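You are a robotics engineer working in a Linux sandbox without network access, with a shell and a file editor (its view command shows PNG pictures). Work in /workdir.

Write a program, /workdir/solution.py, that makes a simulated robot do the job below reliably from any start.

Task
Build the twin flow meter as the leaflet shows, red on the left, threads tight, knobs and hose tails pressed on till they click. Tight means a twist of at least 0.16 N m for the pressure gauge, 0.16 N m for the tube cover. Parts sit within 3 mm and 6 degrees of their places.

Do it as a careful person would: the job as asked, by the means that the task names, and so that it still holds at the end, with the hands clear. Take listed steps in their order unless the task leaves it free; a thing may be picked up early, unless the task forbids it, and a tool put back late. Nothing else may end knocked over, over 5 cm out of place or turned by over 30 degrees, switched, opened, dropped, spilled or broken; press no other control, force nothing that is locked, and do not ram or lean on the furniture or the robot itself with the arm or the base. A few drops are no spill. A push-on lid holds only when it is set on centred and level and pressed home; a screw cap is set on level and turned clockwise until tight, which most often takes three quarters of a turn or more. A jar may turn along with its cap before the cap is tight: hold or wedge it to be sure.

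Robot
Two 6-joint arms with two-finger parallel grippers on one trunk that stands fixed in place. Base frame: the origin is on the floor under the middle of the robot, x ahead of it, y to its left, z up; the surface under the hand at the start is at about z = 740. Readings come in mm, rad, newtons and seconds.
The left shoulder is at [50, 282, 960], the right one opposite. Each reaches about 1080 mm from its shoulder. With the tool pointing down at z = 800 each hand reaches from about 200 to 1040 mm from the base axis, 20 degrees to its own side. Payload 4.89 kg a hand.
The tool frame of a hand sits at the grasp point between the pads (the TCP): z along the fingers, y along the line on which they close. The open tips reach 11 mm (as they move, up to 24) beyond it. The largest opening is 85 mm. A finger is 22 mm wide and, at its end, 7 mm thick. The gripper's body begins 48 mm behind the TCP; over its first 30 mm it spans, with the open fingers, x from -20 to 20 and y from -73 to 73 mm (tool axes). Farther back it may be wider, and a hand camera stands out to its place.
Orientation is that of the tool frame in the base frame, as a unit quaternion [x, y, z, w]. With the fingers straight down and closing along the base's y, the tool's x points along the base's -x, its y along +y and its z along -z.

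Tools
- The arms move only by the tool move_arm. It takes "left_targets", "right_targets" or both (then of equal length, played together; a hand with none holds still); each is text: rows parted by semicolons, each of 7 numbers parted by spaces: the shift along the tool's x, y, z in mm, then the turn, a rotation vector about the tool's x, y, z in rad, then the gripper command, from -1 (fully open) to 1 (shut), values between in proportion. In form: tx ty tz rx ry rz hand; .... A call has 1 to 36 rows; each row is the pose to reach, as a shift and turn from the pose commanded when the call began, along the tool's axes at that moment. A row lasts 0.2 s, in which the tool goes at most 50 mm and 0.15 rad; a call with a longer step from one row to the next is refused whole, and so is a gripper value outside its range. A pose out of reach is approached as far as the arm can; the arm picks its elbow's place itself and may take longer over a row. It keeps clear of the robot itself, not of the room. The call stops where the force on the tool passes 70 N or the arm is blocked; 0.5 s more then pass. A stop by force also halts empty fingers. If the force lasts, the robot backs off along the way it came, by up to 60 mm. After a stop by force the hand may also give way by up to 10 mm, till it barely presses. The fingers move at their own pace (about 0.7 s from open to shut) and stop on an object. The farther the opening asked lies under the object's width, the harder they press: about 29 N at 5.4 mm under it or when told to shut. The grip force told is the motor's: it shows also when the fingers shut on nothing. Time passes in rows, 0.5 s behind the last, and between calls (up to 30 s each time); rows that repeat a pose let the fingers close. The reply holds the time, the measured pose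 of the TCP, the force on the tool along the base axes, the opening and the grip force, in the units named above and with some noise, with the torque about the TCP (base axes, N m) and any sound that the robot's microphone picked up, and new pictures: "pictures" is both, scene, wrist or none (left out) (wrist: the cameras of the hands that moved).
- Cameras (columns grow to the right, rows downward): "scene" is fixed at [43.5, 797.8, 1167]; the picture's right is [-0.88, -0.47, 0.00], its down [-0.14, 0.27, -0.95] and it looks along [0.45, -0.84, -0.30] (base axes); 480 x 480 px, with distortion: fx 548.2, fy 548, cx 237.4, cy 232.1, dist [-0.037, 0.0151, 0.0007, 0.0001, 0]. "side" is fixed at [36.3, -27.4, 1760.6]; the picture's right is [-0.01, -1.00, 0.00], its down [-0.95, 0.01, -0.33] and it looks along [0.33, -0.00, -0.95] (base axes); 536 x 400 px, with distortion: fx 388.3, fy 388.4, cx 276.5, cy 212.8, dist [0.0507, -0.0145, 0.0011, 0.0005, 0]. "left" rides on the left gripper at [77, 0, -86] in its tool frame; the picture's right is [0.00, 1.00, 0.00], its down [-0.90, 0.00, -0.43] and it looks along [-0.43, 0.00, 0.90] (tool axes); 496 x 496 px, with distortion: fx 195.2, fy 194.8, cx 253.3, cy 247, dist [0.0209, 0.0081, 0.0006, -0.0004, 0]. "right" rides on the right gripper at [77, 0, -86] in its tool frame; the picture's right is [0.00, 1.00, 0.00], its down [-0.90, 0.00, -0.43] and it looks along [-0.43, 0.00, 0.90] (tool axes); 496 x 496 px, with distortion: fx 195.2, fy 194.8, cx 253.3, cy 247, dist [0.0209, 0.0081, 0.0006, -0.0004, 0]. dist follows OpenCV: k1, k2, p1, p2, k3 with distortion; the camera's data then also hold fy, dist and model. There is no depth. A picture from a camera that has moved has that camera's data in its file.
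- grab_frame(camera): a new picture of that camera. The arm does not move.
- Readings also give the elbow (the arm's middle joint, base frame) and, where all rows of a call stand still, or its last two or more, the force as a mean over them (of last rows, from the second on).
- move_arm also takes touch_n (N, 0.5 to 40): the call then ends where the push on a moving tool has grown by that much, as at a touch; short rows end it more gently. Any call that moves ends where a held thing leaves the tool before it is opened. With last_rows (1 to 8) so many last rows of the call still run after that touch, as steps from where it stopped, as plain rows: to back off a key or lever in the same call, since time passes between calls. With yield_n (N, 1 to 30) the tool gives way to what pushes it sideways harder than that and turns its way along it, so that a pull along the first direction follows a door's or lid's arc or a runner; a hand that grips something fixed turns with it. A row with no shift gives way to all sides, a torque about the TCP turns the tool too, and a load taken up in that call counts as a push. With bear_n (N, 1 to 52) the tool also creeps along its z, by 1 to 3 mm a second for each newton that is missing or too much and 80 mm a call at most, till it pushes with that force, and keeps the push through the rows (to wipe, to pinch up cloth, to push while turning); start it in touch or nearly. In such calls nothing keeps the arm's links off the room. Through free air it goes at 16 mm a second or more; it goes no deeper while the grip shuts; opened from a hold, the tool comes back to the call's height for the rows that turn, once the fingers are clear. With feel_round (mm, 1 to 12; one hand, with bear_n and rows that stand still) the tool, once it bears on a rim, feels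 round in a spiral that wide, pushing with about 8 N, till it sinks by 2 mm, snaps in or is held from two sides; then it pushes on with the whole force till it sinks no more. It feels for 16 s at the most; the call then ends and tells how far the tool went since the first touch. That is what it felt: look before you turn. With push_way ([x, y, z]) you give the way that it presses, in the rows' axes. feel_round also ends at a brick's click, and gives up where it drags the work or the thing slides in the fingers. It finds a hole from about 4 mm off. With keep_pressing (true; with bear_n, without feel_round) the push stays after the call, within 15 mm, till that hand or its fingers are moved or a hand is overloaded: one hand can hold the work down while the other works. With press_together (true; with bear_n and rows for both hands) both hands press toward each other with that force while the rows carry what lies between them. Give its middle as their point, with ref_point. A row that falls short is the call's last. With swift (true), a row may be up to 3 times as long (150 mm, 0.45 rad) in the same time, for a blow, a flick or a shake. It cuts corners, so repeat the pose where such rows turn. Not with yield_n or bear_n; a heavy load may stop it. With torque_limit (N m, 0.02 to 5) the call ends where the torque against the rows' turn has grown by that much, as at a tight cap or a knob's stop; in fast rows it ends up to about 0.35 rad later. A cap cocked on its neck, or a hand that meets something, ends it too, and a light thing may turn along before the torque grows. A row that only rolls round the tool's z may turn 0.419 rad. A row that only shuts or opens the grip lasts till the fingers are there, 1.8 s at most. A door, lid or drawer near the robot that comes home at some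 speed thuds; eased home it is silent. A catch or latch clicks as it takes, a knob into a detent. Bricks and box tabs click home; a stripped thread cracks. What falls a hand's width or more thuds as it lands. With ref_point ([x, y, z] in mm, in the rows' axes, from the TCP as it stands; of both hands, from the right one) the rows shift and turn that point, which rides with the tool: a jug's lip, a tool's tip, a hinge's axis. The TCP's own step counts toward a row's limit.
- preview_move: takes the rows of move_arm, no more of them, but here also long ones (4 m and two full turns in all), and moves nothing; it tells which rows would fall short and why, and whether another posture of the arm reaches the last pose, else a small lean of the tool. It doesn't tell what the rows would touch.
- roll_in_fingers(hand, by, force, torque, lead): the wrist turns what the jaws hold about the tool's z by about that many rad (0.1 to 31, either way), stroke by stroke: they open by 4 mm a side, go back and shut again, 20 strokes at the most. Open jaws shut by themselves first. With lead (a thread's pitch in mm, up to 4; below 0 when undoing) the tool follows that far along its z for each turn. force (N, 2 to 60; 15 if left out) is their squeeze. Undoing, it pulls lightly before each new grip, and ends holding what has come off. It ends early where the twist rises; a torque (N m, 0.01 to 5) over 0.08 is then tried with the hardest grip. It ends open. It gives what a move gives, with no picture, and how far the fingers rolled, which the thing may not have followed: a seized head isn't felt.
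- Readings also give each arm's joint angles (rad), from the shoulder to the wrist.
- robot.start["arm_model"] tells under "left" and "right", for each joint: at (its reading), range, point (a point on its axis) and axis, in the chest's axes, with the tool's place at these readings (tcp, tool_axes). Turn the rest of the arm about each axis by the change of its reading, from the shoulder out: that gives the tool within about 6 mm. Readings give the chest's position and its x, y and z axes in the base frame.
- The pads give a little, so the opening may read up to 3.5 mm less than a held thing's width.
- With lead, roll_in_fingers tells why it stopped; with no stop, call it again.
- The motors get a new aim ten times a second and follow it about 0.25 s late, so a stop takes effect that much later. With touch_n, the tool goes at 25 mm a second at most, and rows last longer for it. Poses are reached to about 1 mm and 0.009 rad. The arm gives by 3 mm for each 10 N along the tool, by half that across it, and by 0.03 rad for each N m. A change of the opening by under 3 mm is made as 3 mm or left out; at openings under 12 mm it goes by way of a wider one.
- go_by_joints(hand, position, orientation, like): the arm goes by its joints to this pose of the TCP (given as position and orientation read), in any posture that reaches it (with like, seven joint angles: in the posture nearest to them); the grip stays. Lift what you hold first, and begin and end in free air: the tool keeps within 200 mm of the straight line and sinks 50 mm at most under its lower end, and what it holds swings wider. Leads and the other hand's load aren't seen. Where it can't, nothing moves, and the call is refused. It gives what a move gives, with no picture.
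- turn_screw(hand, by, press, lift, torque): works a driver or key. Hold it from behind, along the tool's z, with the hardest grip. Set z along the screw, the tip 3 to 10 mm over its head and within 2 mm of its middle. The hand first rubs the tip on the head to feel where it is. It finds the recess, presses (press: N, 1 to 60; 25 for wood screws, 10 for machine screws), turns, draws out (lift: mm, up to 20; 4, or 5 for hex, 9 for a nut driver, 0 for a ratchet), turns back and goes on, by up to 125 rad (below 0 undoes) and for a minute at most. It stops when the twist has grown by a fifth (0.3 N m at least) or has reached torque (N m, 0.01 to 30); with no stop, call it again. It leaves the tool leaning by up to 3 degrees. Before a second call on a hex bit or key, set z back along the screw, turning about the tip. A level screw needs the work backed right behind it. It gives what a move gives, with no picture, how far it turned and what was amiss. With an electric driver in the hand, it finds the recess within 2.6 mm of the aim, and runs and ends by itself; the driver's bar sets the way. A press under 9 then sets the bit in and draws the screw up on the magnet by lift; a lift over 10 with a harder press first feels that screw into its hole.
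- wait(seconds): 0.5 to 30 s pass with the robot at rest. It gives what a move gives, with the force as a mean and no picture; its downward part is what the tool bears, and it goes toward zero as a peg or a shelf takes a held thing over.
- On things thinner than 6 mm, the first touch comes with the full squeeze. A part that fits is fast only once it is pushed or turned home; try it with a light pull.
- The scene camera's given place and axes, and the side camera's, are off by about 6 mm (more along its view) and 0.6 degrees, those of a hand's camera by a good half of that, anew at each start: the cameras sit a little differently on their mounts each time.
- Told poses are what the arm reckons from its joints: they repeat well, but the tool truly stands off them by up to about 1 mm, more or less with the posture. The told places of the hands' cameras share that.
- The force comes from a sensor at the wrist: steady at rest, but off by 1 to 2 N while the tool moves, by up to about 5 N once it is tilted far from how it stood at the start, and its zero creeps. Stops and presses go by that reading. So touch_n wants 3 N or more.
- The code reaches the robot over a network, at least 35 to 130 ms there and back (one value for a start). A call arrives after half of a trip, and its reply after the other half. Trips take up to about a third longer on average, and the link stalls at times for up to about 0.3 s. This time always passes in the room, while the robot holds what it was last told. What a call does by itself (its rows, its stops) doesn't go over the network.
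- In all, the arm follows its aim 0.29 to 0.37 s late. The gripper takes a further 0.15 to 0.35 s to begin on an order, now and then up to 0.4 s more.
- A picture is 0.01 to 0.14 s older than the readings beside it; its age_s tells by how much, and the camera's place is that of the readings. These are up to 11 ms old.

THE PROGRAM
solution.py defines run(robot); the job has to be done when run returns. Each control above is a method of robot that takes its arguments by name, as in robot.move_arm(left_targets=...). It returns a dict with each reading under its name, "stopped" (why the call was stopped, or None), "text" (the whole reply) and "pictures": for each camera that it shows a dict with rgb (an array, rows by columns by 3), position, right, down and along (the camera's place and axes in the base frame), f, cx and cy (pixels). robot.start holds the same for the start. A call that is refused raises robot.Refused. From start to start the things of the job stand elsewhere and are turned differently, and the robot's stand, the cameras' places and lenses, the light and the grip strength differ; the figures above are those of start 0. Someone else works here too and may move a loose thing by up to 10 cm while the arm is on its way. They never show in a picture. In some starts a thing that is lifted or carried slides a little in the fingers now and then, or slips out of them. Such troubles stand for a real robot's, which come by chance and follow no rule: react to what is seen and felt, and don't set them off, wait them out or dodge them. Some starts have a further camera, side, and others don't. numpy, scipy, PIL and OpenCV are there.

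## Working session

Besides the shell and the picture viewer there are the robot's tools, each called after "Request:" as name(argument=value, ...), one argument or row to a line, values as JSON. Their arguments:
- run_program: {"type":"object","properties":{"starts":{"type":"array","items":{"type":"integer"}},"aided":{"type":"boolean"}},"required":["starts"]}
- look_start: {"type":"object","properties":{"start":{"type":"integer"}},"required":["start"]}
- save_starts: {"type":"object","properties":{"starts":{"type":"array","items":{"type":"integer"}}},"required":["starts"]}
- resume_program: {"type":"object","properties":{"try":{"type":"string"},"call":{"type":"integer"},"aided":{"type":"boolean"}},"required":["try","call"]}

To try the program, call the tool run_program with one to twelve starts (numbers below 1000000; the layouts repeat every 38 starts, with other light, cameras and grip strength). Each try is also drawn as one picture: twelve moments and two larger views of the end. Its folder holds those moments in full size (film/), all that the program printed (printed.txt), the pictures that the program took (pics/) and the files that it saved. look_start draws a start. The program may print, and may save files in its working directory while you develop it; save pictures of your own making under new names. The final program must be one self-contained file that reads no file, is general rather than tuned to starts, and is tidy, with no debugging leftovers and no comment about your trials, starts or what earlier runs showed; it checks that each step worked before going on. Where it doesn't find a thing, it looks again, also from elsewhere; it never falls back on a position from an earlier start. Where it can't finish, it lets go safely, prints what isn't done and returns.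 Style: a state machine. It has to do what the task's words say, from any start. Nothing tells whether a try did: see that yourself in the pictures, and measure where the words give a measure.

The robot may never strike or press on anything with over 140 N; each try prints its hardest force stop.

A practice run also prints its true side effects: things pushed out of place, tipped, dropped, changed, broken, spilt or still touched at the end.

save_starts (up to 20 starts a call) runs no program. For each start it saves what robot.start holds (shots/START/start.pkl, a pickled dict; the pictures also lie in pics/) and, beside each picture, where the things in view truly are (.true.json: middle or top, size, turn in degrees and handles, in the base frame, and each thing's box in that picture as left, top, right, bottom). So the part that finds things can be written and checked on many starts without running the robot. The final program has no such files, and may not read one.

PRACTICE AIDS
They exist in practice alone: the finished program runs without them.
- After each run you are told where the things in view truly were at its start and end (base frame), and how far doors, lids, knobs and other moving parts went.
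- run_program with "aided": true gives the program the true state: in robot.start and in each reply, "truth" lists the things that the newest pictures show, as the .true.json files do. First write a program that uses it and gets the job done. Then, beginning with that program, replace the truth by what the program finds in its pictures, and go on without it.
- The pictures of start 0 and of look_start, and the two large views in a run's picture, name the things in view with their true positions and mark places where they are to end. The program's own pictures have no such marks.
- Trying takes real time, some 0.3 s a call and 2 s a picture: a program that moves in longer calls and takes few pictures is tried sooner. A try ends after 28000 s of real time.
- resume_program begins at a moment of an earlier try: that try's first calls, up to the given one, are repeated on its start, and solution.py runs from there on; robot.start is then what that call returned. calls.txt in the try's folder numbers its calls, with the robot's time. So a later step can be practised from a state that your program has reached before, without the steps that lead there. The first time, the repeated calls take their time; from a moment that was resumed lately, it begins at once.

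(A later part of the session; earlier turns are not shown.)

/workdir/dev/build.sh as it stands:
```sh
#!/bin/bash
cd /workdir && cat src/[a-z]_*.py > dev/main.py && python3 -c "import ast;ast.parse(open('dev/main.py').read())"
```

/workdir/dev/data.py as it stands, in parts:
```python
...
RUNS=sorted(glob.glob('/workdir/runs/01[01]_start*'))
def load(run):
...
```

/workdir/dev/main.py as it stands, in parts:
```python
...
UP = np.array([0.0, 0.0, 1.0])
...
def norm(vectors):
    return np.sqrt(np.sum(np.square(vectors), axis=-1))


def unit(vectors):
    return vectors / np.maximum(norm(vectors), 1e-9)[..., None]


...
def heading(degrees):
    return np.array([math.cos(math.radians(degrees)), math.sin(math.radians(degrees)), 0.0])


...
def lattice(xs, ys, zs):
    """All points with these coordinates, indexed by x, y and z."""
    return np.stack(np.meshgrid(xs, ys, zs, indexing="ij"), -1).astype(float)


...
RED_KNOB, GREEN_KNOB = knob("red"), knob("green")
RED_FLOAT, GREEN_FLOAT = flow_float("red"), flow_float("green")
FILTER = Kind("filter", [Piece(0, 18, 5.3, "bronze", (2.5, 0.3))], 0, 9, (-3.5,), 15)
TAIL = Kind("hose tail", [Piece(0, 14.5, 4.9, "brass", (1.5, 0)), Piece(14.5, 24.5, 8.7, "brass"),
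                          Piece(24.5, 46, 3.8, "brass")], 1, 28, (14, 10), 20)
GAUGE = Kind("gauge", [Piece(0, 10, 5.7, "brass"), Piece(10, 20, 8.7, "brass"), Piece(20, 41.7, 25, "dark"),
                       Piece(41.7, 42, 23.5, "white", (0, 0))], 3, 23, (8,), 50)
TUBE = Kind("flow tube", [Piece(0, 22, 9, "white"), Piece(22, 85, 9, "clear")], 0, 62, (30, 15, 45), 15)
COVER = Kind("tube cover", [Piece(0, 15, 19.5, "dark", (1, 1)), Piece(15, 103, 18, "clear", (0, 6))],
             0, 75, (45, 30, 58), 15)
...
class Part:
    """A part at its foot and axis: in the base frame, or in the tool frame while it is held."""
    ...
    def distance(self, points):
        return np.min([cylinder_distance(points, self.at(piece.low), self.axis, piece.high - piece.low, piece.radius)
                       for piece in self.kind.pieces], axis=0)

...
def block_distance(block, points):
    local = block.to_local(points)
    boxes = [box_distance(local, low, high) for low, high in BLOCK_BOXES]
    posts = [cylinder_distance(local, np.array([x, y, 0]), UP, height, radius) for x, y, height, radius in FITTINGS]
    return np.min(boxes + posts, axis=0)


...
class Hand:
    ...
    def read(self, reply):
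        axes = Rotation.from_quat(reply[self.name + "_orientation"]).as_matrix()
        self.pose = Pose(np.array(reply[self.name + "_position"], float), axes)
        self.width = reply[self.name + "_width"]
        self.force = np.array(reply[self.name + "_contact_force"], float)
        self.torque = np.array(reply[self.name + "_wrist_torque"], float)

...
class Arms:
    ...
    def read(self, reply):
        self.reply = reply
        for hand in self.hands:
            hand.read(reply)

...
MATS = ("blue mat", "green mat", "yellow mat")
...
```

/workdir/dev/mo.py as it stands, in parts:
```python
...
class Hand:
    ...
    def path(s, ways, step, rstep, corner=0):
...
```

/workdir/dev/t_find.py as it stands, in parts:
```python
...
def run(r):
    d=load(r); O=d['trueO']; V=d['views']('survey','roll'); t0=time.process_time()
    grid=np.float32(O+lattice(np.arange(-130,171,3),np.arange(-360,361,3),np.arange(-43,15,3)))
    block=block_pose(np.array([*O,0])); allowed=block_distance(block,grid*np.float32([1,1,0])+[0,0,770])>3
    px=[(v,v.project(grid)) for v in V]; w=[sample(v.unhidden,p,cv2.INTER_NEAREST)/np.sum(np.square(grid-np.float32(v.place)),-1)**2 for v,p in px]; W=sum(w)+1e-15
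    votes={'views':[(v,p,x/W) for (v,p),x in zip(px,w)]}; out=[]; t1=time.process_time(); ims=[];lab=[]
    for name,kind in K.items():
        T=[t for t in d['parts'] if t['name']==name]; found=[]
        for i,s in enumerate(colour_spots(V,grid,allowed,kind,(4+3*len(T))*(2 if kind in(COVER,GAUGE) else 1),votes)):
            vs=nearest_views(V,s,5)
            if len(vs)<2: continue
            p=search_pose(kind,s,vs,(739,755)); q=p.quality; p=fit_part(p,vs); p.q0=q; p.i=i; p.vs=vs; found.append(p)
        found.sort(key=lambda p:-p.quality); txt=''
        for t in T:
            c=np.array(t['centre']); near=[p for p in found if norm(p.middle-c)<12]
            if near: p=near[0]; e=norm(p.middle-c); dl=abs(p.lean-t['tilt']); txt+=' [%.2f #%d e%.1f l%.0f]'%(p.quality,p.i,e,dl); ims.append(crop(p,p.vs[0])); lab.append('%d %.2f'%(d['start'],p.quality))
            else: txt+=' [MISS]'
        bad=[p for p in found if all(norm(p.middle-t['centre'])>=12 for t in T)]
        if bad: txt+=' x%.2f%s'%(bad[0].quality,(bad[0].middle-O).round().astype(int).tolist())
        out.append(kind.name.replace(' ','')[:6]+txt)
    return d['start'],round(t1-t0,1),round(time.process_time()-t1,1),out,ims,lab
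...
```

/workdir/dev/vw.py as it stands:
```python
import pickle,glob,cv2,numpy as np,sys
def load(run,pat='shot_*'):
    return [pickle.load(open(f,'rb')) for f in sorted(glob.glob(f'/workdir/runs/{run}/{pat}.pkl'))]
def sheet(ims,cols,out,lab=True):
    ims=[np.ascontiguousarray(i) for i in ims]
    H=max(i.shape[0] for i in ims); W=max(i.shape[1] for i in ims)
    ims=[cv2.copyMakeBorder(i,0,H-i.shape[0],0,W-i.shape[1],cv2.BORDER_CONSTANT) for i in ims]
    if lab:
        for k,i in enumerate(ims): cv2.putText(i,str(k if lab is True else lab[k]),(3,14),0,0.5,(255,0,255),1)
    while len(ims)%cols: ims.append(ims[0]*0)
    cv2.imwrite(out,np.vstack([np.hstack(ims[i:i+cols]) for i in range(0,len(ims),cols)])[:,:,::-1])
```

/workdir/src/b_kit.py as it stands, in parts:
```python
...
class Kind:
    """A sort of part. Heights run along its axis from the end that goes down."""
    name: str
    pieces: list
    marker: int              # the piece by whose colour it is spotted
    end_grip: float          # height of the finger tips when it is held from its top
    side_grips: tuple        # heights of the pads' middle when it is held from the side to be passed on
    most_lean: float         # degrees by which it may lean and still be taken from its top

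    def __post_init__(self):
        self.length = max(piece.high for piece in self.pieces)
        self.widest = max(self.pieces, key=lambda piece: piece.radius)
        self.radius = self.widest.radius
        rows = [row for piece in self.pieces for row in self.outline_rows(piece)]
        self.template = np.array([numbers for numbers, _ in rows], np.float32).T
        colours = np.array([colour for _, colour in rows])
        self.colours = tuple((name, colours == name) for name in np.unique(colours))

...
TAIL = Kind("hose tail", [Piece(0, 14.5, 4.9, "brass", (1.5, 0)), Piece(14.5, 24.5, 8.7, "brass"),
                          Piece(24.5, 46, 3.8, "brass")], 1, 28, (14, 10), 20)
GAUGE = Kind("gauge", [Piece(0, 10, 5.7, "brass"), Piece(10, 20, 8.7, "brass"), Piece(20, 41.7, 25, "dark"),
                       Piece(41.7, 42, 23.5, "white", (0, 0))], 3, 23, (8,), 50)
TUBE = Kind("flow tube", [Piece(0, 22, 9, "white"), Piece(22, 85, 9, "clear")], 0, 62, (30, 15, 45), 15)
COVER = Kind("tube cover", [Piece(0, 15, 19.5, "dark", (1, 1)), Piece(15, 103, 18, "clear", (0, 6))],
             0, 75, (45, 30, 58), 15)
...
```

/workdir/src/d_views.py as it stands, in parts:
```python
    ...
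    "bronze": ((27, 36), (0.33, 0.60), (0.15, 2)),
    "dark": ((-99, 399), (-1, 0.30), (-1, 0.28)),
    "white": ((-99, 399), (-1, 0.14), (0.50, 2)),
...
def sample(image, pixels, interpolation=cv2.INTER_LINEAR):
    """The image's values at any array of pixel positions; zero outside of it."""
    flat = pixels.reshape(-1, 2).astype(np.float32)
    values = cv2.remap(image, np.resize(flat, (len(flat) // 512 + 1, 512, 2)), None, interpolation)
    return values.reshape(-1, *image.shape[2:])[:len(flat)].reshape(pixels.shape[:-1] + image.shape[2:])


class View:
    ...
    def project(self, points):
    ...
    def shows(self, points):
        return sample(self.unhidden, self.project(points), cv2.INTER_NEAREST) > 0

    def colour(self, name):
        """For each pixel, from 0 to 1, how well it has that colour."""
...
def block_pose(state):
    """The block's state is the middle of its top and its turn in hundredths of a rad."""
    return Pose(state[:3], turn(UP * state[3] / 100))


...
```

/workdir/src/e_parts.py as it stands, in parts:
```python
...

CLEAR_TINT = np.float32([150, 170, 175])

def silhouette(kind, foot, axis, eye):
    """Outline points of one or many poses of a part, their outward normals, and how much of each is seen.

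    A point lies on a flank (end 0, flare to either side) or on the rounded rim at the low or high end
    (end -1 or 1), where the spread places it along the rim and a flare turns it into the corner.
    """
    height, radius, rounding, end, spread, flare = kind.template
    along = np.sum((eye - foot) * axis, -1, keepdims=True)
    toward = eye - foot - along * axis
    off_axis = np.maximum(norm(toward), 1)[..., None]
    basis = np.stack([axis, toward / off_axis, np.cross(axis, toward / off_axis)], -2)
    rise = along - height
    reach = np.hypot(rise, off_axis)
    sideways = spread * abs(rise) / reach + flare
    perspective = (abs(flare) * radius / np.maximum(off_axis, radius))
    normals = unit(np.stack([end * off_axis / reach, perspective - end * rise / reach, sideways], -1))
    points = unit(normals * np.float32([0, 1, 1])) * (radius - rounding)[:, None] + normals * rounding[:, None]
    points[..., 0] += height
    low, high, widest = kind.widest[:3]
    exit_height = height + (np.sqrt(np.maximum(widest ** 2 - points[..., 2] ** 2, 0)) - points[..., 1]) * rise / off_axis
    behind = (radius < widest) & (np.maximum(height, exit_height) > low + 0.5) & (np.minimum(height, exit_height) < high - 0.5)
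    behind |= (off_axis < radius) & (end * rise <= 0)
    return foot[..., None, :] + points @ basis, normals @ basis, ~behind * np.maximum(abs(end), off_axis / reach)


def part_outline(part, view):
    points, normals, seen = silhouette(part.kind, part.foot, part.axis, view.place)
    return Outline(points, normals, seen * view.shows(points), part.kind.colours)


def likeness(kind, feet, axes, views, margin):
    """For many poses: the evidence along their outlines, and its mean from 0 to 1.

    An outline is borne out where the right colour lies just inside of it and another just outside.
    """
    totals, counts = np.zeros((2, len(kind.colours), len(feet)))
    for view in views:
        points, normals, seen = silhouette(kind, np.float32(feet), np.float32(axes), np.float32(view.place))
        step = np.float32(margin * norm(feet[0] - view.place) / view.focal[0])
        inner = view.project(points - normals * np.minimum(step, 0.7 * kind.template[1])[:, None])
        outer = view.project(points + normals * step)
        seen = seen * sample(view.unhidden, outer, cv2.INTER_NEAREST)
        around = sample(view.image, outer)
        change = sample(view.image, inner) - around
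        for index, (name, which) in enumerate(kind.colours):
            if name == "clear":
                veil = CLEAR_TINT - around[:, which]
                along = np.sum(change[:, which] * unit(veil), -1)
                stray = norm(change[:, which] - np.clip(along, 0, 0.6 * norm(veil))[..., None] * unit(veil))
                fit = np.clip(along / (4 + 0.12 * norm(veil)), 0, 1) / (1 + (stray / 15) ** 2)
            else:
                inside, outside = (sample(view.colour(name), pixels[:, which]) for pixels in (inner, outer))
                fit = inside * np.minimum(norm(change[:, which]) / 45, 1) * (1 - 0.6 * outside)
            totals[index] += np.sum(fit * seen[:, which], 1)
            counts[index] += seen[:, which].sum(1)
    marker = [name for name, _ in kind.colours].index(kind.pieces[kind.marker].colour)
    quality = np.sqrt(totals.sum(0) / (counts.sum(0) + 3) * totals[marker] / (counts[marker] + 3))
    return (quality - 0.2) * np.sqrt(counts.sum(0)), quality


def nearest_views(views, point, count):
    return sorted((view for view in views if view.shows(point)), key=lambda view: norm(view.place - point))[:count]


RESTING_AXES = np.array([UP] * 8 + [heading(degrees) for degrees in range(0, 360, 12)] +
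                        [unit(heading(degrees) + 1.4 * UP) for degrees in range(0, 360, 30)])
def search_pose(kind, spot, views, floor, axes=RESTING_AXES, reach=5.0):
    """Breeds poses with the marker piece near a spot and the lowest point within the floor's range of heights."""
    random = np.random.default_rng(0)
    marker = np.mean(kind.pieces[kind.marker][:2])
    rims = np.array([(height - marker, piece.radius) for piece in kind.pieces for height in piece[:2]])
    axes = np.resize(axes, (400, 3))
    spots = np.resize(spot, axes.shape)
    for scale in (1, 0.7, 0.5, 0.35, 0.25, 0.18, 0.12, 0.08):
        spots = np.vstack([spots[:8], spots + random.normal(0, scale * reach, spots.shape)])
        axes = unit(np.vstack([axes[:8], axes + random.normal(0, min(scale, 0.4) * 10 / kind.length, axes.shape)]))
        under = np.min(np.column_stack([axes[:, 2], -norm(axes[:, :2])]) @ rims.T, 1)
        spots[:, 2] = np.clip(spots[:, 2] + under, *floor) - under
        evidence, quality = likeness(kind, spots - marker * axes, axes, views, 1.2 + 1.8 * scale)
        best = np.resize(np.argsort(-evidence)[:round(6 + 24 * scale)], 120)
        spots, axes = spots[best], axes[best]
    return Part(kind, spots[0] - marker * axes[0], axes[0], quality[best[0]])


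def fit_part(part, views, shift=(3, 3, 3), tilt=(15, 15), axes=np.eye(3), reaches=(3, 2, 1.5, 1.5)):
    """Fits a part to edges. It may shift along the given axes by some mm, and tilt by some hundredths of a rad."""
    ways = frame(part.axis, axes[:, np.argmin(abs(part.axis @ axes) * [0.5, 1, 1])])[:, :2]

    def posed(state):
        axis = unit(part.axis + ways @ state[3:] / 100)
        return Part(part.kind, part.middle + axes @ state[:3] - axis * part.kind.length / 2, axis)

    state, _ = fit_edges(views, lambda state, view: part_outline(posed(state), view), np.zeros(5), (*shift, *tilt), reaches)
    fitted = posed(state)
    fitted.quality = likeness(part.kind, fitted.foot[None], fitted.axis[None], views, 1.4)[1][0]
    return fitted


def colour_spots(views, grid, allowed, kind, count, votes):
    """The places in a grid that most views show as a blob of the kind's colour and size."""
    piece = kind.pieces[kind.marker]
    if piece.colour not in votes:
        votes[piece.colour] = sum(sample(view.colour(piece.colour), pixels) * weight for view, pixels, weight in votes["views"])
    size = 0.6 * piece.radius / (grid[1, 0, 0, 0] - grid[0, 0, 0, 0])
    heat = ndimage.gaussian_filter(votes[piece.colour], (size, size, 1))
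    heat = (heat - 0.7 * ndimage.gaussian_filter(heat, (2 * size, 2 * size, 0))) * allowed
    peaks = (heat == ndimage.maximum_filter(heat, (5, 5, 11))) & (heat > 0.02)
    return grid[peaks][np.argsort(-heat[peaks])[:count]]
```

View /tmp/a.png

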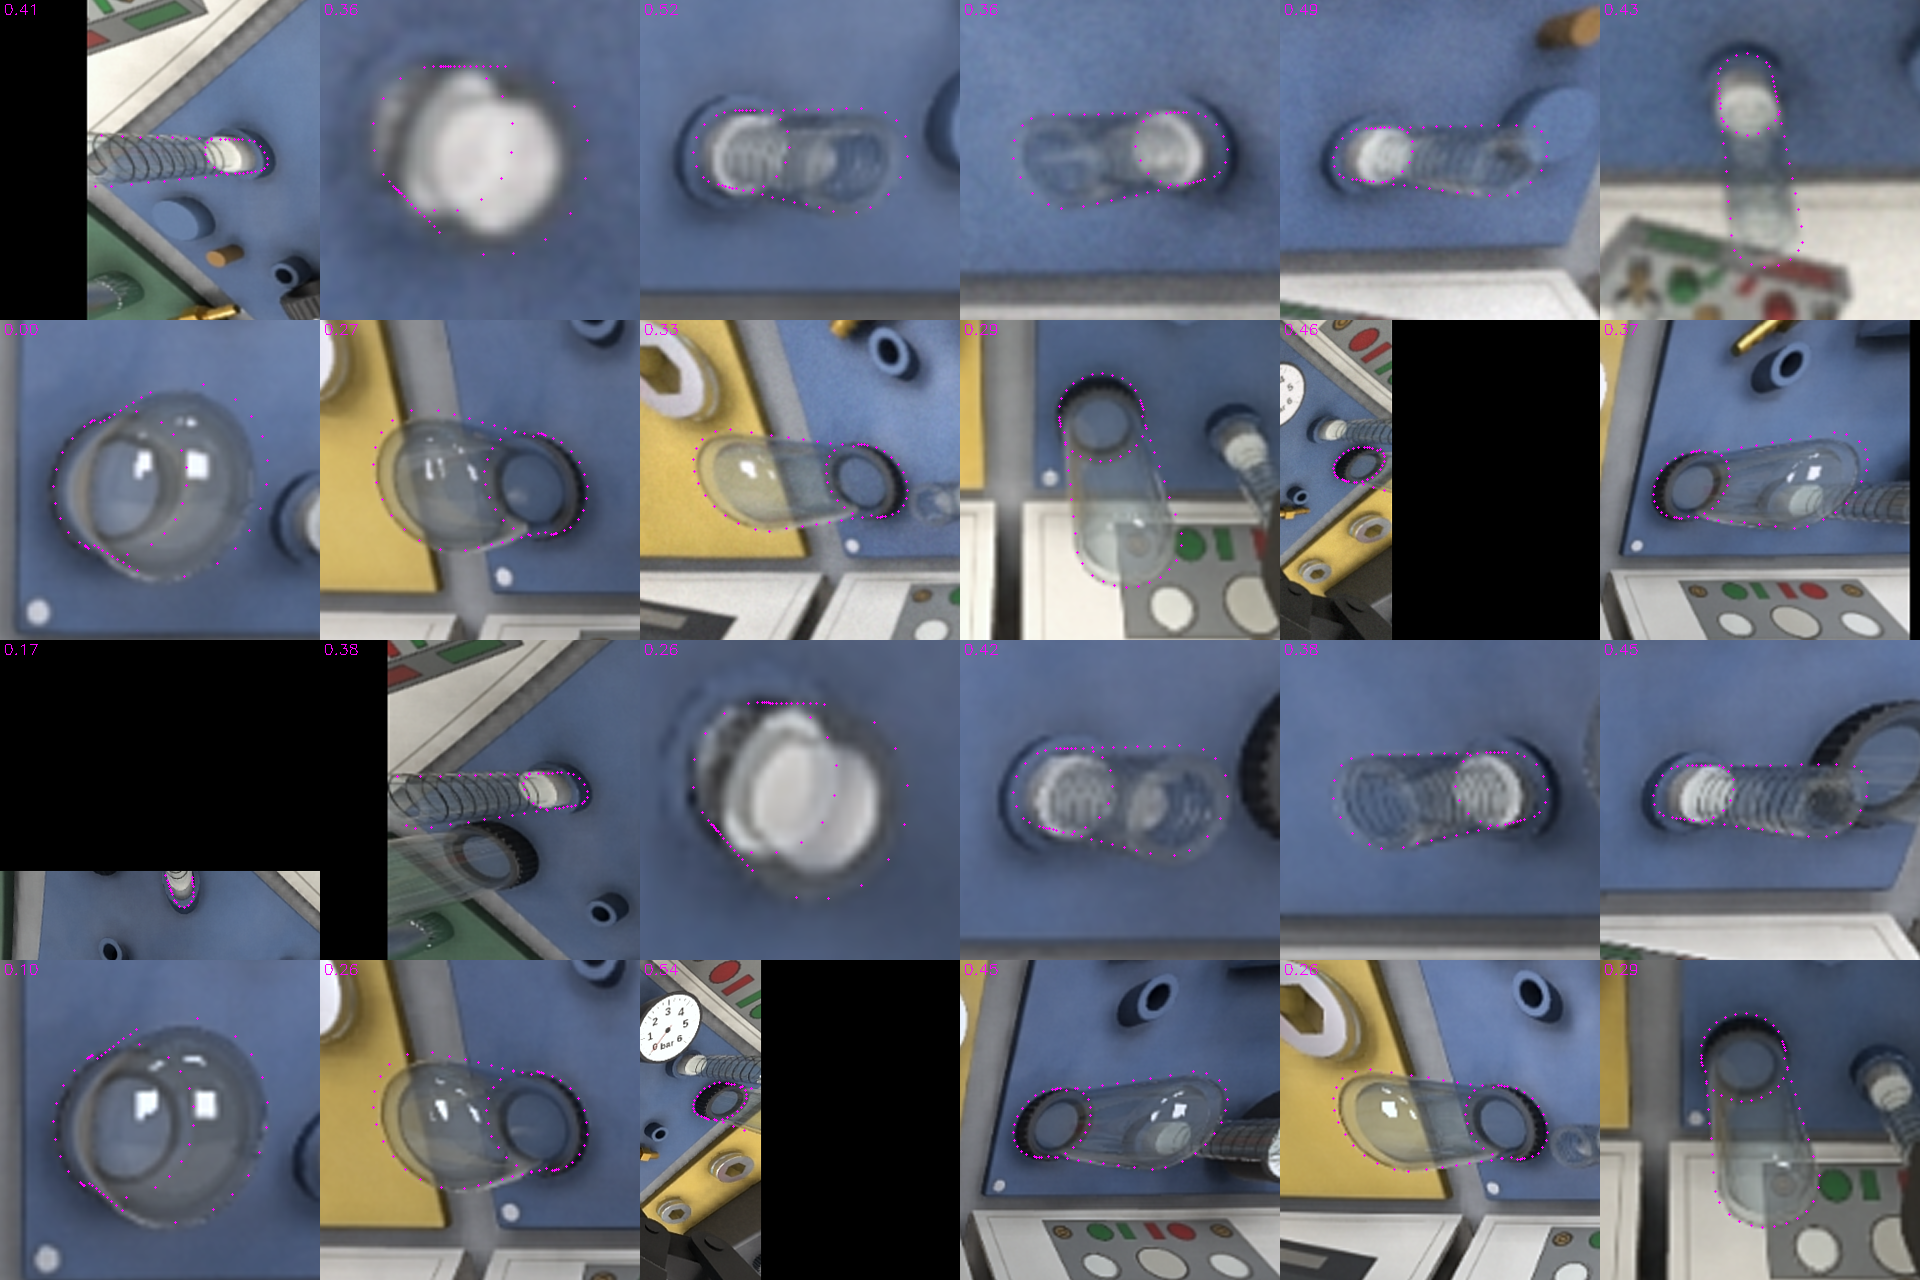

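```bash
cd /workdir && python3 - <<'E'
s=open('src/e_parts.py').read()
s=s.replace("CLEAR_TINT = np.float32([150, 170, 175])","""# Clear plastic draws what is behind it toward a grey; in judging that, brightness counts less than colour.
CLEAR_TINT = np.float32([125, 135, 138])
SUBDUED = np.float32(np.eye(3) - 0.6 / 3)""")
s=s.replace("""                veil = CLEAR_TINT - around[:, which]
                along = np.sum(change[:, which] * unit(veil), -1)
                stray = norm(change[:, which] - np.clip(along, 0, 0.6 * norm(veil))[..., None] * unit(veil))
                fit = np.clip(along / (4 + 0.12 * norm(veil)), 0, 1) / (1 + (stray / 15) ** 2)
""","""                veil, shift = (CLEAR_TINT - around[:, which]) @ SUBDUED, change[:, which] @ SUBDUED
                along = np.sum(shift * unit(veil), -1)
                stray = norm(shift - np.clip(along, 0, 0.7 * norm(veil))[..., None] * unit(veil))
                fit = np.clip(along / (2 + 0.2 * norm(veil)), 0, 1) / (1 + (stray / 15) ** 2)
""")
s=s.replace("""    behind |= (off_axis < radius) & (end * rise <= 0)
""","""    behind |= (off_axis < radius) & (end * rise <= 0)
    behind |= (height < kind.sunk) & (axis[..., 2:] > 0.95) & (foot[..., 2:] < 760)
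""")
s=s.replace("""        best = np.resize(""","""        if scale < 0.6 and quality.max() < 0.25:
            break
        best = np.resize(""")
s=s.replace("quality[best[0]])","quality[evidence.argmax()])")
open('src/e_parts.py','w').write(s)
s=open('src/b_kit.py').read()
s=s.replace("""still be taken from its top
""","""still be taken from its top
    sunk: float = 0          # height up to which its holder hides it
""")
s=s.replace("(14, 10), 20)","(14, 10), 20, 14)").replace("(30, 15, 45), 15)","(30, 15, 45), 15, 16)").replace('"clear", (0, 6)','"clear", (0, 9)')
open('src/b_kit.py','w').write(s)
s=open('src/d_views.py').read()
s=s.replace('(-1, 0.30), (-1, 0.28))','(-1, 0.26), (-1, 0.33))')
open('src/d_views.py','w').write(s)
s=open('dev/t_find.py').read()
s=s.replace("nearest_views(V,s,5)","nearest_views(V,s,6)").replace("q=p.quality; p=fit_part(p,vs); p.q0=q","q=p.quality; p0=p; p=fit_part(p,vs) if q>.25 else p; p.p0=p0")
s=s.replace("txt+=' [%.2f #%d e%.1f l%.0f]'%(p.quality,p.i,e,dl)","txt+=' [%.2f #%d e%.1f l%.0f | %.2f e%.1f l%.0f]'%(p.quality,p.i,e,dl,p.p0.quality,norm(p.p0.middle-c),abs(p.p0.lean-t['tilt']))")
open('dev/t_find.py','w').write(s)
E
bash dev/build.sh; export OMP_NUM_THREADS=1 OPENBLAS_NUM_THREADS=1; python3 dev/t_find.py 5 6 31 32
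```

```text
5 0.9 9.5
   redkno [0.90 #0 e1.5 l5 | 0.95 e0.8 l6] x0.25[-104, -224, -35]
   greenk [0.87 #0 e0.9 l3 | 0.89 e0.4 l5] x0.22[-42, -20, -32]
   hoseta [0.65 #1 e1.6 l4 | 0.71 e0.7 l1] [0.70 #3 e1.7 l2 | 0.71 e1.7 l5] x0.60[-35, 309, -24]
   filter [0.66 #0 e0.8 l2 | 0.65 e2.1 l3] x0.33[46, 313, -21]
   gauge [0.75 #0 e2.3 l3 | 0.77 e1.7 l5] x0.34[-111, -257, -23]
   flowtu [0.73 #1 e1.0 l0 | 0.75 e3.2 l0] [0.73 #0 e1.5 l0 | 0.75 e2.8 l0] x0.48[56, 218, -41]
   redflo [0.97 #0 e2.1 l0 | 0.97 e2.1 l6] x0.74[-108, -134, -31]
   greenf [0.75 #0 e1.3 l5 | 0.86 e2.4 l9] x0.50[-35, 247, -34]
   tubeco [0.60 #1 e1.2 l1 | 0.61 e1.4 l2] [0.43 #18 e1.6 l0 | 0.45 e2.8 l0] x0.29[-17, 374, 18]
6 0.9 8.9
   redkno [0.98 #0 e1.4 l3 | 0.97 e1.8 l0] x0.34[181, -80, -20]
   greenk [0.86 #0 e1.9 l66 | 0.87 e2.4 l62] x0.24[5, 217, -30]
   hoseta [0.70 #1 e1.3 l7 | 0.70 e1.6 l3] [0.64 #4 e1.5 l1 | 0.64 e1.9 l1] x0.66[-33, 318, -10]
   filter [0.67 #0 e1.7 l2 | 0.70 e3.7 l3] x0.36[48, 312, -20]
   gauge [0.74 #11 e1.5 l3 | 0.78 e1.8 l1] x0.53[-158, -329, -1]
   flowtu [0.68 #0 e1.0 l0 | 0.71 e1.3 l2] [0.65 #1 e2.0 l1 | 0.69 e3.2 l1] x0.47[134, 25, 8]
   redflo [0.94 #0 e1.2 l1 | 0.94 e1.0 l1] x0.56[-105, -85, -31]
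   greenf [0.96 #0 e0.6 l1 | 0.97 e2.2 l1] x0.49[-10, 141, -30]
   tubeco [0.66 #5 e1.4 l1 | 0.70 e4.3 l2] [0.71 #2 e0.8 l2 | 0.72 e1.1 l2] x0.33[88, -29, -19]
31 0.8 9.0
   redkno [0.88 #0 e1.7 l7 | 0.92 e1.3 l12] x0.24[177, -79, -19]
   greenk [0.96 #0 e1.3 l1 | 0.96 e2.1 l2] x0.22[118, 142, -23]
   hoseta [0.69 #2 e1.0 l2 | 0.72 e1.6 l0] [0.61 #3 e0.9 l2 | 0.64 e1.2 l4] x0.58[-34, 314, -23]
   filter [0.72 #0 e1.5 l5 | 0.70 e1.7 l2] x0.28[47, 309, -20]
   gauge [0.69 #6 e1.6 l2 | 0.70 e0.9 l0] x0.30[194, 18, -14]
   flowtu [0.71 #1 e0.8 l0 | 0.74 e1.3 l1] [0.71 #0 e1.1 l0 | 0.72 e3.4 l1] x0.44[-50, 94, -18]
   redflo [0.45 #3 e3.0 l7 | 0.44 e3.5 l11] x0.54[-16, -152, -23]
   greenf [0.80 #0 e1.9 l5 | 0.84 e3.6 l5] x0.52[-29, 195, -22]
   tubeco [0.60 #2 e1.5 l0 | 0.59 e2.6 l1] [0.41 #13 e3.4 l4 | 0.46 e3.6 l4] x0.37[142, 259, -20]
32 0.7 9.4
   redkno [0.93 #0 e1.5 l0 | 0.93 e1.7 l7] x0.26[178, -79, -18]
   greenk [0.96 #0 e1.3 l4 | 0.96 e1.1 l5] x0.29[-97, 117, -34]
   hoseta [0.77 #3 e0.8 l3 | 0.78 e1.4 l3] [0.75 #2 e1.4 l1 | 0.75 e1.4 l2] x0.66[-34, 314, -25]
   filter [0.94 #2 e2.1 l5 | 0.80 e6.8 l1] x0.55[-97, -168, -30]
   gauge [0.76 #0 e1.5 l3 | 0.78 e2.4 l4] x0.27[-114, -7, -24]
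   flowtu [0.74 #0 e1.4 l0 | 0.75 e3.1 l2] [0.76 #1 e2.0 l0 | 0.77 e2.9 l1] x0.45[-126, -314, -14]
   redflo [0.80 #0 e1.5 l1 | 0.90 e4.1 l1] x0.57[-88, -45, -32]
   greenf [0.96 #0 e1.3 l2 | 0.96 e0.9 l2] x0.55[-10, 163, -31]
   tubeco [0.42 #2 e11.4 l2 | 0.41 e11.9 l3] [0.71 #0 e2.0 l1 | 0.67 e3.5 l1] x0.41[-15, 383, 18]
```

```bash
cd /workdir && python3 - <<'E'
s=open('src/e_parts.py').read()
a=s.index("RESTING_AXES ="); b=s.index("def fit_part")
s=s[:a]+'''RESTING_AXES = np.array([UP] * 4 + [heading(degrees) for degrees in range(0, 360, 12)] +
                        [unit(heading(degrees) + 1.4 * UP) for degrees in range(0, 360, 30)])


def search_pose(kind, spot, views, floor, axes=RESTING_AXES):
    """Finds the pose most like the pictures, with the marker piece near a spot and the lowest point on the floor.

    Each axis starts a line of ever finer guesses, and the worse lines are dropped on the way.
    The floor is a range of heights.
    """
    random = np.random.default_rng(0)
    marker = np.mean(kind.pieces[kind.marker][:2])
    rims = np.array([(height - marker, piece.radius) for piece in kind.pieces for height in piece[:2]])
    spots = np.resize(spot, axes.shape)
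    for lines, scale in ((24, 1), (14, 0.8), (8, 0.6), (5, 0.45), (4, 0.35), (3, 0.25), (2, 0.17), (1, 0.1)):
        count = len(axes)
        jitter = random.normal(0, 1, (2, count, 1 + 200 // (count + 2), 3))
        jitter[:, :, 0] = 0
        spots = (spots[:, None] + 4 * scale * jitter[0]).reshape(-1, 3)
        axes = unit(axes[:, None] + min(scale, 0.4) * 8 / kind.length * jitter[1]).reshape(-1, 3)
        under = np.min(np.column_stack([axes[:, 2], -norm(axes[:, :2])]) @ rims.T, 1)
        spots[:, 2] = np.clip(spots[:, 2] + under, *floor) - under
        evidence, quality = likeness(kind, spots - marker * axes, axes, views, 1.2 + 1.8 * scale)
        unsteady = np.clip(5 * np.minimum(abs(axes[:, 2]), norm(axes[:, :2])) - 1, 0, 1)
        evidence *= 1 - np.where((axes[:, 2] > 0) & (kind.most_lean > 30), 0.03, 0.25) * unsteady
        best = evidence.reshape(count, -1).argmax(1) + np.arange(count) * jitter.shape[2]
        best = best[np.argsort(-evidence[best])[:lines]]
        spots, axes = spots[best], axes[best]
        if quality.max() < 0.3 - 0.12 * scale:
            break
    return Part(kind, spots[0] - marker * axes[0], axes[0], quality[best[0]])


'''+s[b:]
a=s.index("def colour_spots")
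s=s[:a]+'''class Votes:
    """For a grid of places over the bench, the share of views that show each colour there."""

    def __init__(self, views, grid):
        self.grid = np.float32(grid)
        self.views = views
        self.pixels = [view.project(self.grid) for view in views]
        weights = [sample(view.unhidden, pixels, cv2.INTER_NEAREST) / norm(self.grid - np.float32(view.place)) ** 4
                   for view, pixels in zip(views, self.pixels)]
        self.weights = np.array(weights) / (sum(weights) + 1e-15)
        self.shares = {}

    def spots(self, kind, allowed, count):
        """The places that show most clearly as a blob of the colour and size of the kind's marker piece."""
        piece = kind.pieces[kind.marker]
        if piece.colour not in self.shares:
            self.shares[piece.colour] = sum(sample(view.colour(piece.colour), pixels) * weight
                                            for view, pixels, weight in zip(self.views, self.pixels, self.weights))
        size = 0.6 * piece.radius / norm(self.grid[1, 0, 0] - self.grid[0, 0, 0])
        heat = ndimage.gaussian_filter(self.shares[piece.colour], (size, size, 1))
        heat = (heat - 0.7 * ndimage.gaussian_filter(heat, (2 * size, 2 * size, 0))) * allowed
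        heat *= abs(self.grid[..., 2] - self.grid[0, 0, 0, 2] - 25) < (40 if kind is GAUGE else 16 if piece.radius > 15 else 24)
        peaks = (heat == ndimage.maximum_filter(heat, (7, 7, 11))) & (heat > 0.02)
        return self.grid[peaks][np.argsort(-heat[peaks])[:count]]


E'''[:-1]
open('src/e_parts.py','w').write(s)
E
cat > dev/t_find.py <<'E'
import sys,time; sys.path.insert(0,'/workdir/dev')
from data import *; from main import *
from vw import sheet
K={'pressure gauge':GAUGE,'tube cover':COVER,'red valve knob':RED_KNOB,'green valve knob':GREEN_KNOB,'flow tube':TUBE,'hose tail':TAIL,'sintered filter':FILTER,'red float':RED_FLOAT,'green float':GREEN_FLOAT}
def crop(p,v,size=160):
    o=part_outline(p,v); px=v.project(o.points); c=(px.min(0)+px.max(0))/2; w=max(np.ptp(px,axis=0).max()*0.75,14); k=size/(2*w)
    A=np.array([[k,0,size/2-k*c[0]],[0,k,size/2-k*c[1]]]); im=cv2.warpAffine(np.clip(v.image,0,255).astype(np.uint8),A,(size,size),flags=cv2.INTER_CUBIC)
    for q,wt in zip(px,o.weights):
        if wt>0: cv2.circle(im,tuple(np.round(A@[*q,1]).astype(int)),1,(255,0,255),-1)
    return im
def run(r):
    d=load(r); O=d['trueO']; V=d['views']('survey','roll'); t0=time.process_time()
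    grid=O+lattice(np.arange(-130,171,3),np.arange(-360,361,3),np.arange(-43,15,3))
    block=block_pose(np.array([*O,0])); allowed=block_distance(block,grid*[1,1,0]+[0,0,770])>3
    votes=Votes(V,grid); out=[]; ims=[];lab=[]; taken=[]; rows=[]
    for name,kind in K.items():
        T=[t for t in d['parts'] if t['name']==name]; found=[]
        for i,s in enumerate(votes.spots(kind,allowed,24 if kind in(COVER,GAUGE) else 10)):
            vs=nearest_views(V,s,6)
            if len(vs)<2 or any(o.distance(s)<2 for o in taken): continue
            p=search_pose(kind,s,vs,(739,755)); p=fit_part(p,vs) if p.quality>.25 else p; p.i=i; p.vs=vs
            if all(o.distance(p.middle)>1 for o in taken): found.append(p)
        found.sort(key=lambda p:-p.quality); good=[]
        for t in T:
            c=np.array(t['centre']); near=[p for p in found if norm(p.middle-c)<14]
            if near: p=near[0]; taken.append(p); e=norm(p.middle-c); dl=abs(p.lean-t['tilt']); good.append((p.quality,p.i,e,dl))
            else: good.append((0,99,99,99)); out.append(name+' MISS')
            if near and (e>4 or dl>10): out.append('%s q%.2f e%.1f l%.0f'%(name,p.quality,e,dl)); ims.append(crop(p,p.vs[0])); lab.append('%d %.2f'%(d['start'],p.quality))
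        bad=[p for p in found if all(norm(p.middle-t['centre'])>=14 for t in T)]; bq=bad[0].quality if bad else 0
        if bq>min(g[0] for g in good)-0.1: out.append('%s %.2f x%.2f%s l%.0f'%(name,min(g[0] for g in good),bq,(bad[0].middle-O).round().astype(int).tolist(),bad[0].lean)); ims.append(crop(bad[0],bad[0].vs[0])); lab.append('%d x%.2f'%(d['start'],bq))
        rows+=[(kind.name,*g,bq) for g in good]
    return d['start'],round(time.process_time()-t0,1),out,ims,lab,rows
if __name__=='__main__':
    from multiprocessing import Pool
    cv2.setNumThreads(1)
    R=Pool(2).map(run,sys.argv[1:] or RUNS,1)
    for r in R: print(*r[:2],' | '.join(r[2]))
    rows=sum((r[5] for r in R),[])
    for k in K.values():
        a=np.array([r[1:] for r in rows if r[0]==k.name]); print('%-12s q min %.2f med %.2f rank max %d e med %.1f lean med %.1f false max %.2f'%(k.name,a[:,0].min(),np.median(a[:,0]),a[:,1].max(),np.median(a[:,2]),np.median(a[:,3]),a[:,4].max()))
    sheet(sum((r[3] for r in R),[])[:60],12,'/tmp/a.png',sum((r[4] for r in R),[]))
E
bash dev/build.sh; export OMP_NUM_THREADS=1 OPENBLAS_NUM_THREADS=1; time python3 dev/t_find.py
```

```text
31 11.1 tube cover 0.43 x0.34[-122, -237, -13] l91 | red valve knob q0.83 e1.1 l81 | green valve knob q0.83 e1.7 l79 | hose tail 0.61 x0.61[-32, 313, -25] l10
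32 11.5 green valve knob q0.87 e0.9 l70 | red float 0.80 x0.89[185, -73, -21] l2
5 11.0 green valve knob q0.79 e1.1 l100 | hose tail 0.65 x0.66[-32, 312, -25] l8
6 10.5 green valve knob q0.87 e1.9 l66 | hose tail 0.64 x0.58[-34, 321, -18] l9 | red float 0.94 x0.89[187, -73, -21] l6
152 10.9 tube cover q0.26 e13.3 l2 | tube cover 0.26 x0.37[-200, 294, -12] l85 | red valve knob q0.84 e1.7 l73 | green valve knob q0.54 e2.3 l100 | hose tail 0.56 x0.62[-34, 315, -25] l12
153 11.5 red float 0.85 x0.86[188, -74, -21] l9
154 10.8 tube cover 0.39 x0.32[178, 323, -12] l93 | red valve knob q0.87 e1.4 l109 | green valve knob q0.79 e2.3 l69 | flow tube MISS | flow tube 0.00 x0.44[-96, 302, -19] l85 | red float 0.92 x0.85[187, -74, -21] l4
155 11.0 red valve knob q0.86 e1.0 l105 | green valve knob q0.88 e1.3 l106 | hose tail 0.63 x0.67[-32, 312, -24] l8 | red float 0.90 x0.83[188, -74, -22] l8
156 11.2 red valve knob q0.80 e3.5 l83 | hose tail 0.65 x0.62[-32, 311, -24] l12
160 11.3 red valve knob q0.83 e1.0 l105 | hose tail 0.67 x0.65[-33, 311, -22] l8 | red float 0.72 x0.87[187, -73, -21] l5
161 9.9 pressure gauge q0.49 e8.5 l3 | tube cover q0.45 e8.6 l4 | red valve knob q0.67 e6.1 l70 | green valve knob q0.63 e3.9 l53 | flow tube MISS | flow tube 0.00 x0.42[-123, -276, -20] l89 | hose tail q0.42 e6.0 l2 | hose tail 0.42 x0.63[-33, 313, -25] l9 | sintered filter q0.79 e7.1 l11 | red float q0.53 e6.9 l3
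162 11.2 red valve knob q0.84 e1.9 l98 | hose tail 0.66 x0.59[-38, 313, -25] l8
163 11.0 tube cover 0.41 x0.34[143, 267, -19] l98 | red valve knob q0.87 e1.1 l99 | green valve knob q0.78 e2.4 l80 | hose tail 0.57 x0.63[-34, 314, -26] l9 | red float 0.78 x0.79[186, -75, -22] l3
164 10.4 red valve knob q0.88 e1.5 l93 | green valve knob q0.75 e2.1 l20
166 10.6 hose tail 0.72 x0.62[-32, 312, -24] l7 | red float 0.72 x0.83[187, -74, -20] l12
167 9.8 tube cover q0.57 e4.2 l2 | tube cover q0.40 e4.1 l3 | tube cover 0.40 x0.31[-17, 414, -13] l81 | green valve knob q0.87 e1.7 l71 | hose tail 0.71 x0.62[-35, 314, -11] l12 | red float 0.87 x0.85[187, -74, -22] l9
gauge        q min 0.49 med 0.74 rank max 10 e med 1.8 lean med 3.5 false max 0.53
tube cover   q min 0.26 med 0.55 rank max 22 e med 1.4 lean med 1.1 false max 0.37
red knob     q min 0.67 med 0.87 rank max 0 e med 1.4 lean med 77.2 false max 0.34
green knob   q min 0.54 med 0.85 rank max 0 e med 1.7 lean med 67.8 false max 0.30
flow tube    q min 0.00 med 0.71 rank max 99 e med 1.2 lean med 0.3 false max 0.51
hose tail    q min 0.42 med 0.69 rank max 4 e med 1.4 lean med 1.7 false max 0.67
filter       q min 0.62 med 0.76 rank max 0 e med 1.3 lean med 3.1 false max 0.37
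red float    q min 0.45 med 0.86 rank max 8 e med 1.8 lean med 3.1 false max 0.89
green float  q min 0.49 med 0.86 rank max 3 e med 1.1 lean med 1.7 false max 0.40
real	1m30.219s
user	2m56.419s
sys	0m1.240s
```

```bash
cd /workdir && python3 - <<'E'
s=open('src/e_parts.py').read()
s=s.replace("    return foot[..., None, :] + points @ basis, normals @ basis, ~behind * np.maximum(abs(end), off_axis / reach)",
"""    lengths = np.where(end == 0, off_axis / reach, np.hypot(1, spread * rise / reach) / np.hypot(1, spread))
    return foot[..., None, :] + points @ basis, normals @ basis, ~behind * lengths""")
s=s.replace("return (quality - 0.2) * np.sqrt(counts.sum(0)), quality","return (quality - 0.2) * counts.sum(0) ** 0.3, quality")
open('src/e_parts.py','w').write(s)
E
bash dev/build.sh; cat > /tmp/s.py <<'E'
import sys; sys.path.insert(0,'/workdir/dev')
from t_find import *
def mat_box(views,name,grid):
    seen=np.array([np.where(v.shows(grid),sample(v.colour(name),v.project(grid)),np.nan) for v in views])
    return np.nan_to_num(np.nanquantile(seen,0.25,axis=0)) 
def mat_box(views,name,grid,pixels,shown):
    share=sum(sample(v.colour(name),p)*s for v,p,s in zip(views,pixels,shown))/(sum(shown)+1e-6)
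    return share
ims=[]
for r in RUNS:
    d=load(r); O=d['trueO']; V=d['views']('survey')
    grid=np.float32(O+lattice(np.arange(-130,200),np.arange(-450,451),[-36])[:,:,0])
    px=[v.project(grid) for v in V]; sh=[sample(v.unhidden,p,cv2.INTER_NEAREST)*(200/norm(grid-np.float32(v.place)))**8 for v,p in zip(V,px)]
    out=[];im=[]
    for name in MATS:
        m=mat_box(V,name,grid,px,sh); im.append(m)
        n,l,st,_=cv2.connectedComponentsWithStats(cv2.morphologyEx(np.uint8(m>0.6),cv2.MORPH_OPEN,np.ones((5,5)))); b=l==1+st[1:,4].argmax()
        px_,py_=b.sum(1),b.sum(0); xs=np.flatnonzero(px_>60); ys=np.flatnonzero(py_>60)
        out.append((xs[0]-130,xs[-1]-130,ys[0]-450,ys[-1]-450))
    print(d['start'],np.array(out).tolist()); ims.append(np.uint8(np.dstack(im[::-1])*255)[::-1,::-1])
sheet(ims[:8],2,'/tmp/a.png')
E
python3 /tmp/s.py
```

```text
31 [[-83, 165, -204, 204], [-84, 165, 230, 450], [-83, 165, -445, -230]]
32 [[-85, 164, -204, 205], [-85, 164, 231, 450], [-85, 163, -450, -230]]
5 [[-83, 165, -205, 204], [-84, 164, 229, 450], [-82, 166, -449, -232]]
6 [[-83, 165, -203, 205], [-83, 165, 230, 450], [-83, 165, -443, -229]]
152 [[-85, 164, -203, 205], [-84, 164, 231, 450], [-86, 162, -450, -229]]
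153 [[-84, 166, -204, 204], [-84, 165, 230, 450], [-83, 165, -446, -230]]
154 [[-83, 165, -203, 204], [-83, 165, 230, 450], [-83, 164, -440, -230]]
155 [[-83, 165, -204, 204], [-84, 164, 230, 450], [-82, 165, -450, -231]]
156 [[-83, 165, -204, 204], [-84, 164, 229, 450], [-83, 165, -450, -230]]
160 [[-83, 165, -203, 205], [-84, 164, 231, 450], [-82, 165, -448, -229]]
161 [[-83, 166, -210, 204], [-84, 164, 230, 450], [-81, 166, -450, -236]]
162 [[-85, 164, -205, 205], [-84, 164, 231, 450], [-85, 162, -443, -231]]
163 [[-84, 164, -205, 205], [-84, 163, 231, 450], [-84, 163, -450, -231]]
164 [[-84, 164, -205, 205], [-85, 163, 231, 450], [-84, 164, -448, -231]]
166 [[-83, 165, -204, 204], [-84, 165, 230, 450], [-82, 165, -450, -230]]
167 [[-84, 165, -204, 204], [-85, 164, 229, 450], [-83, 164, -450, -230]]
```

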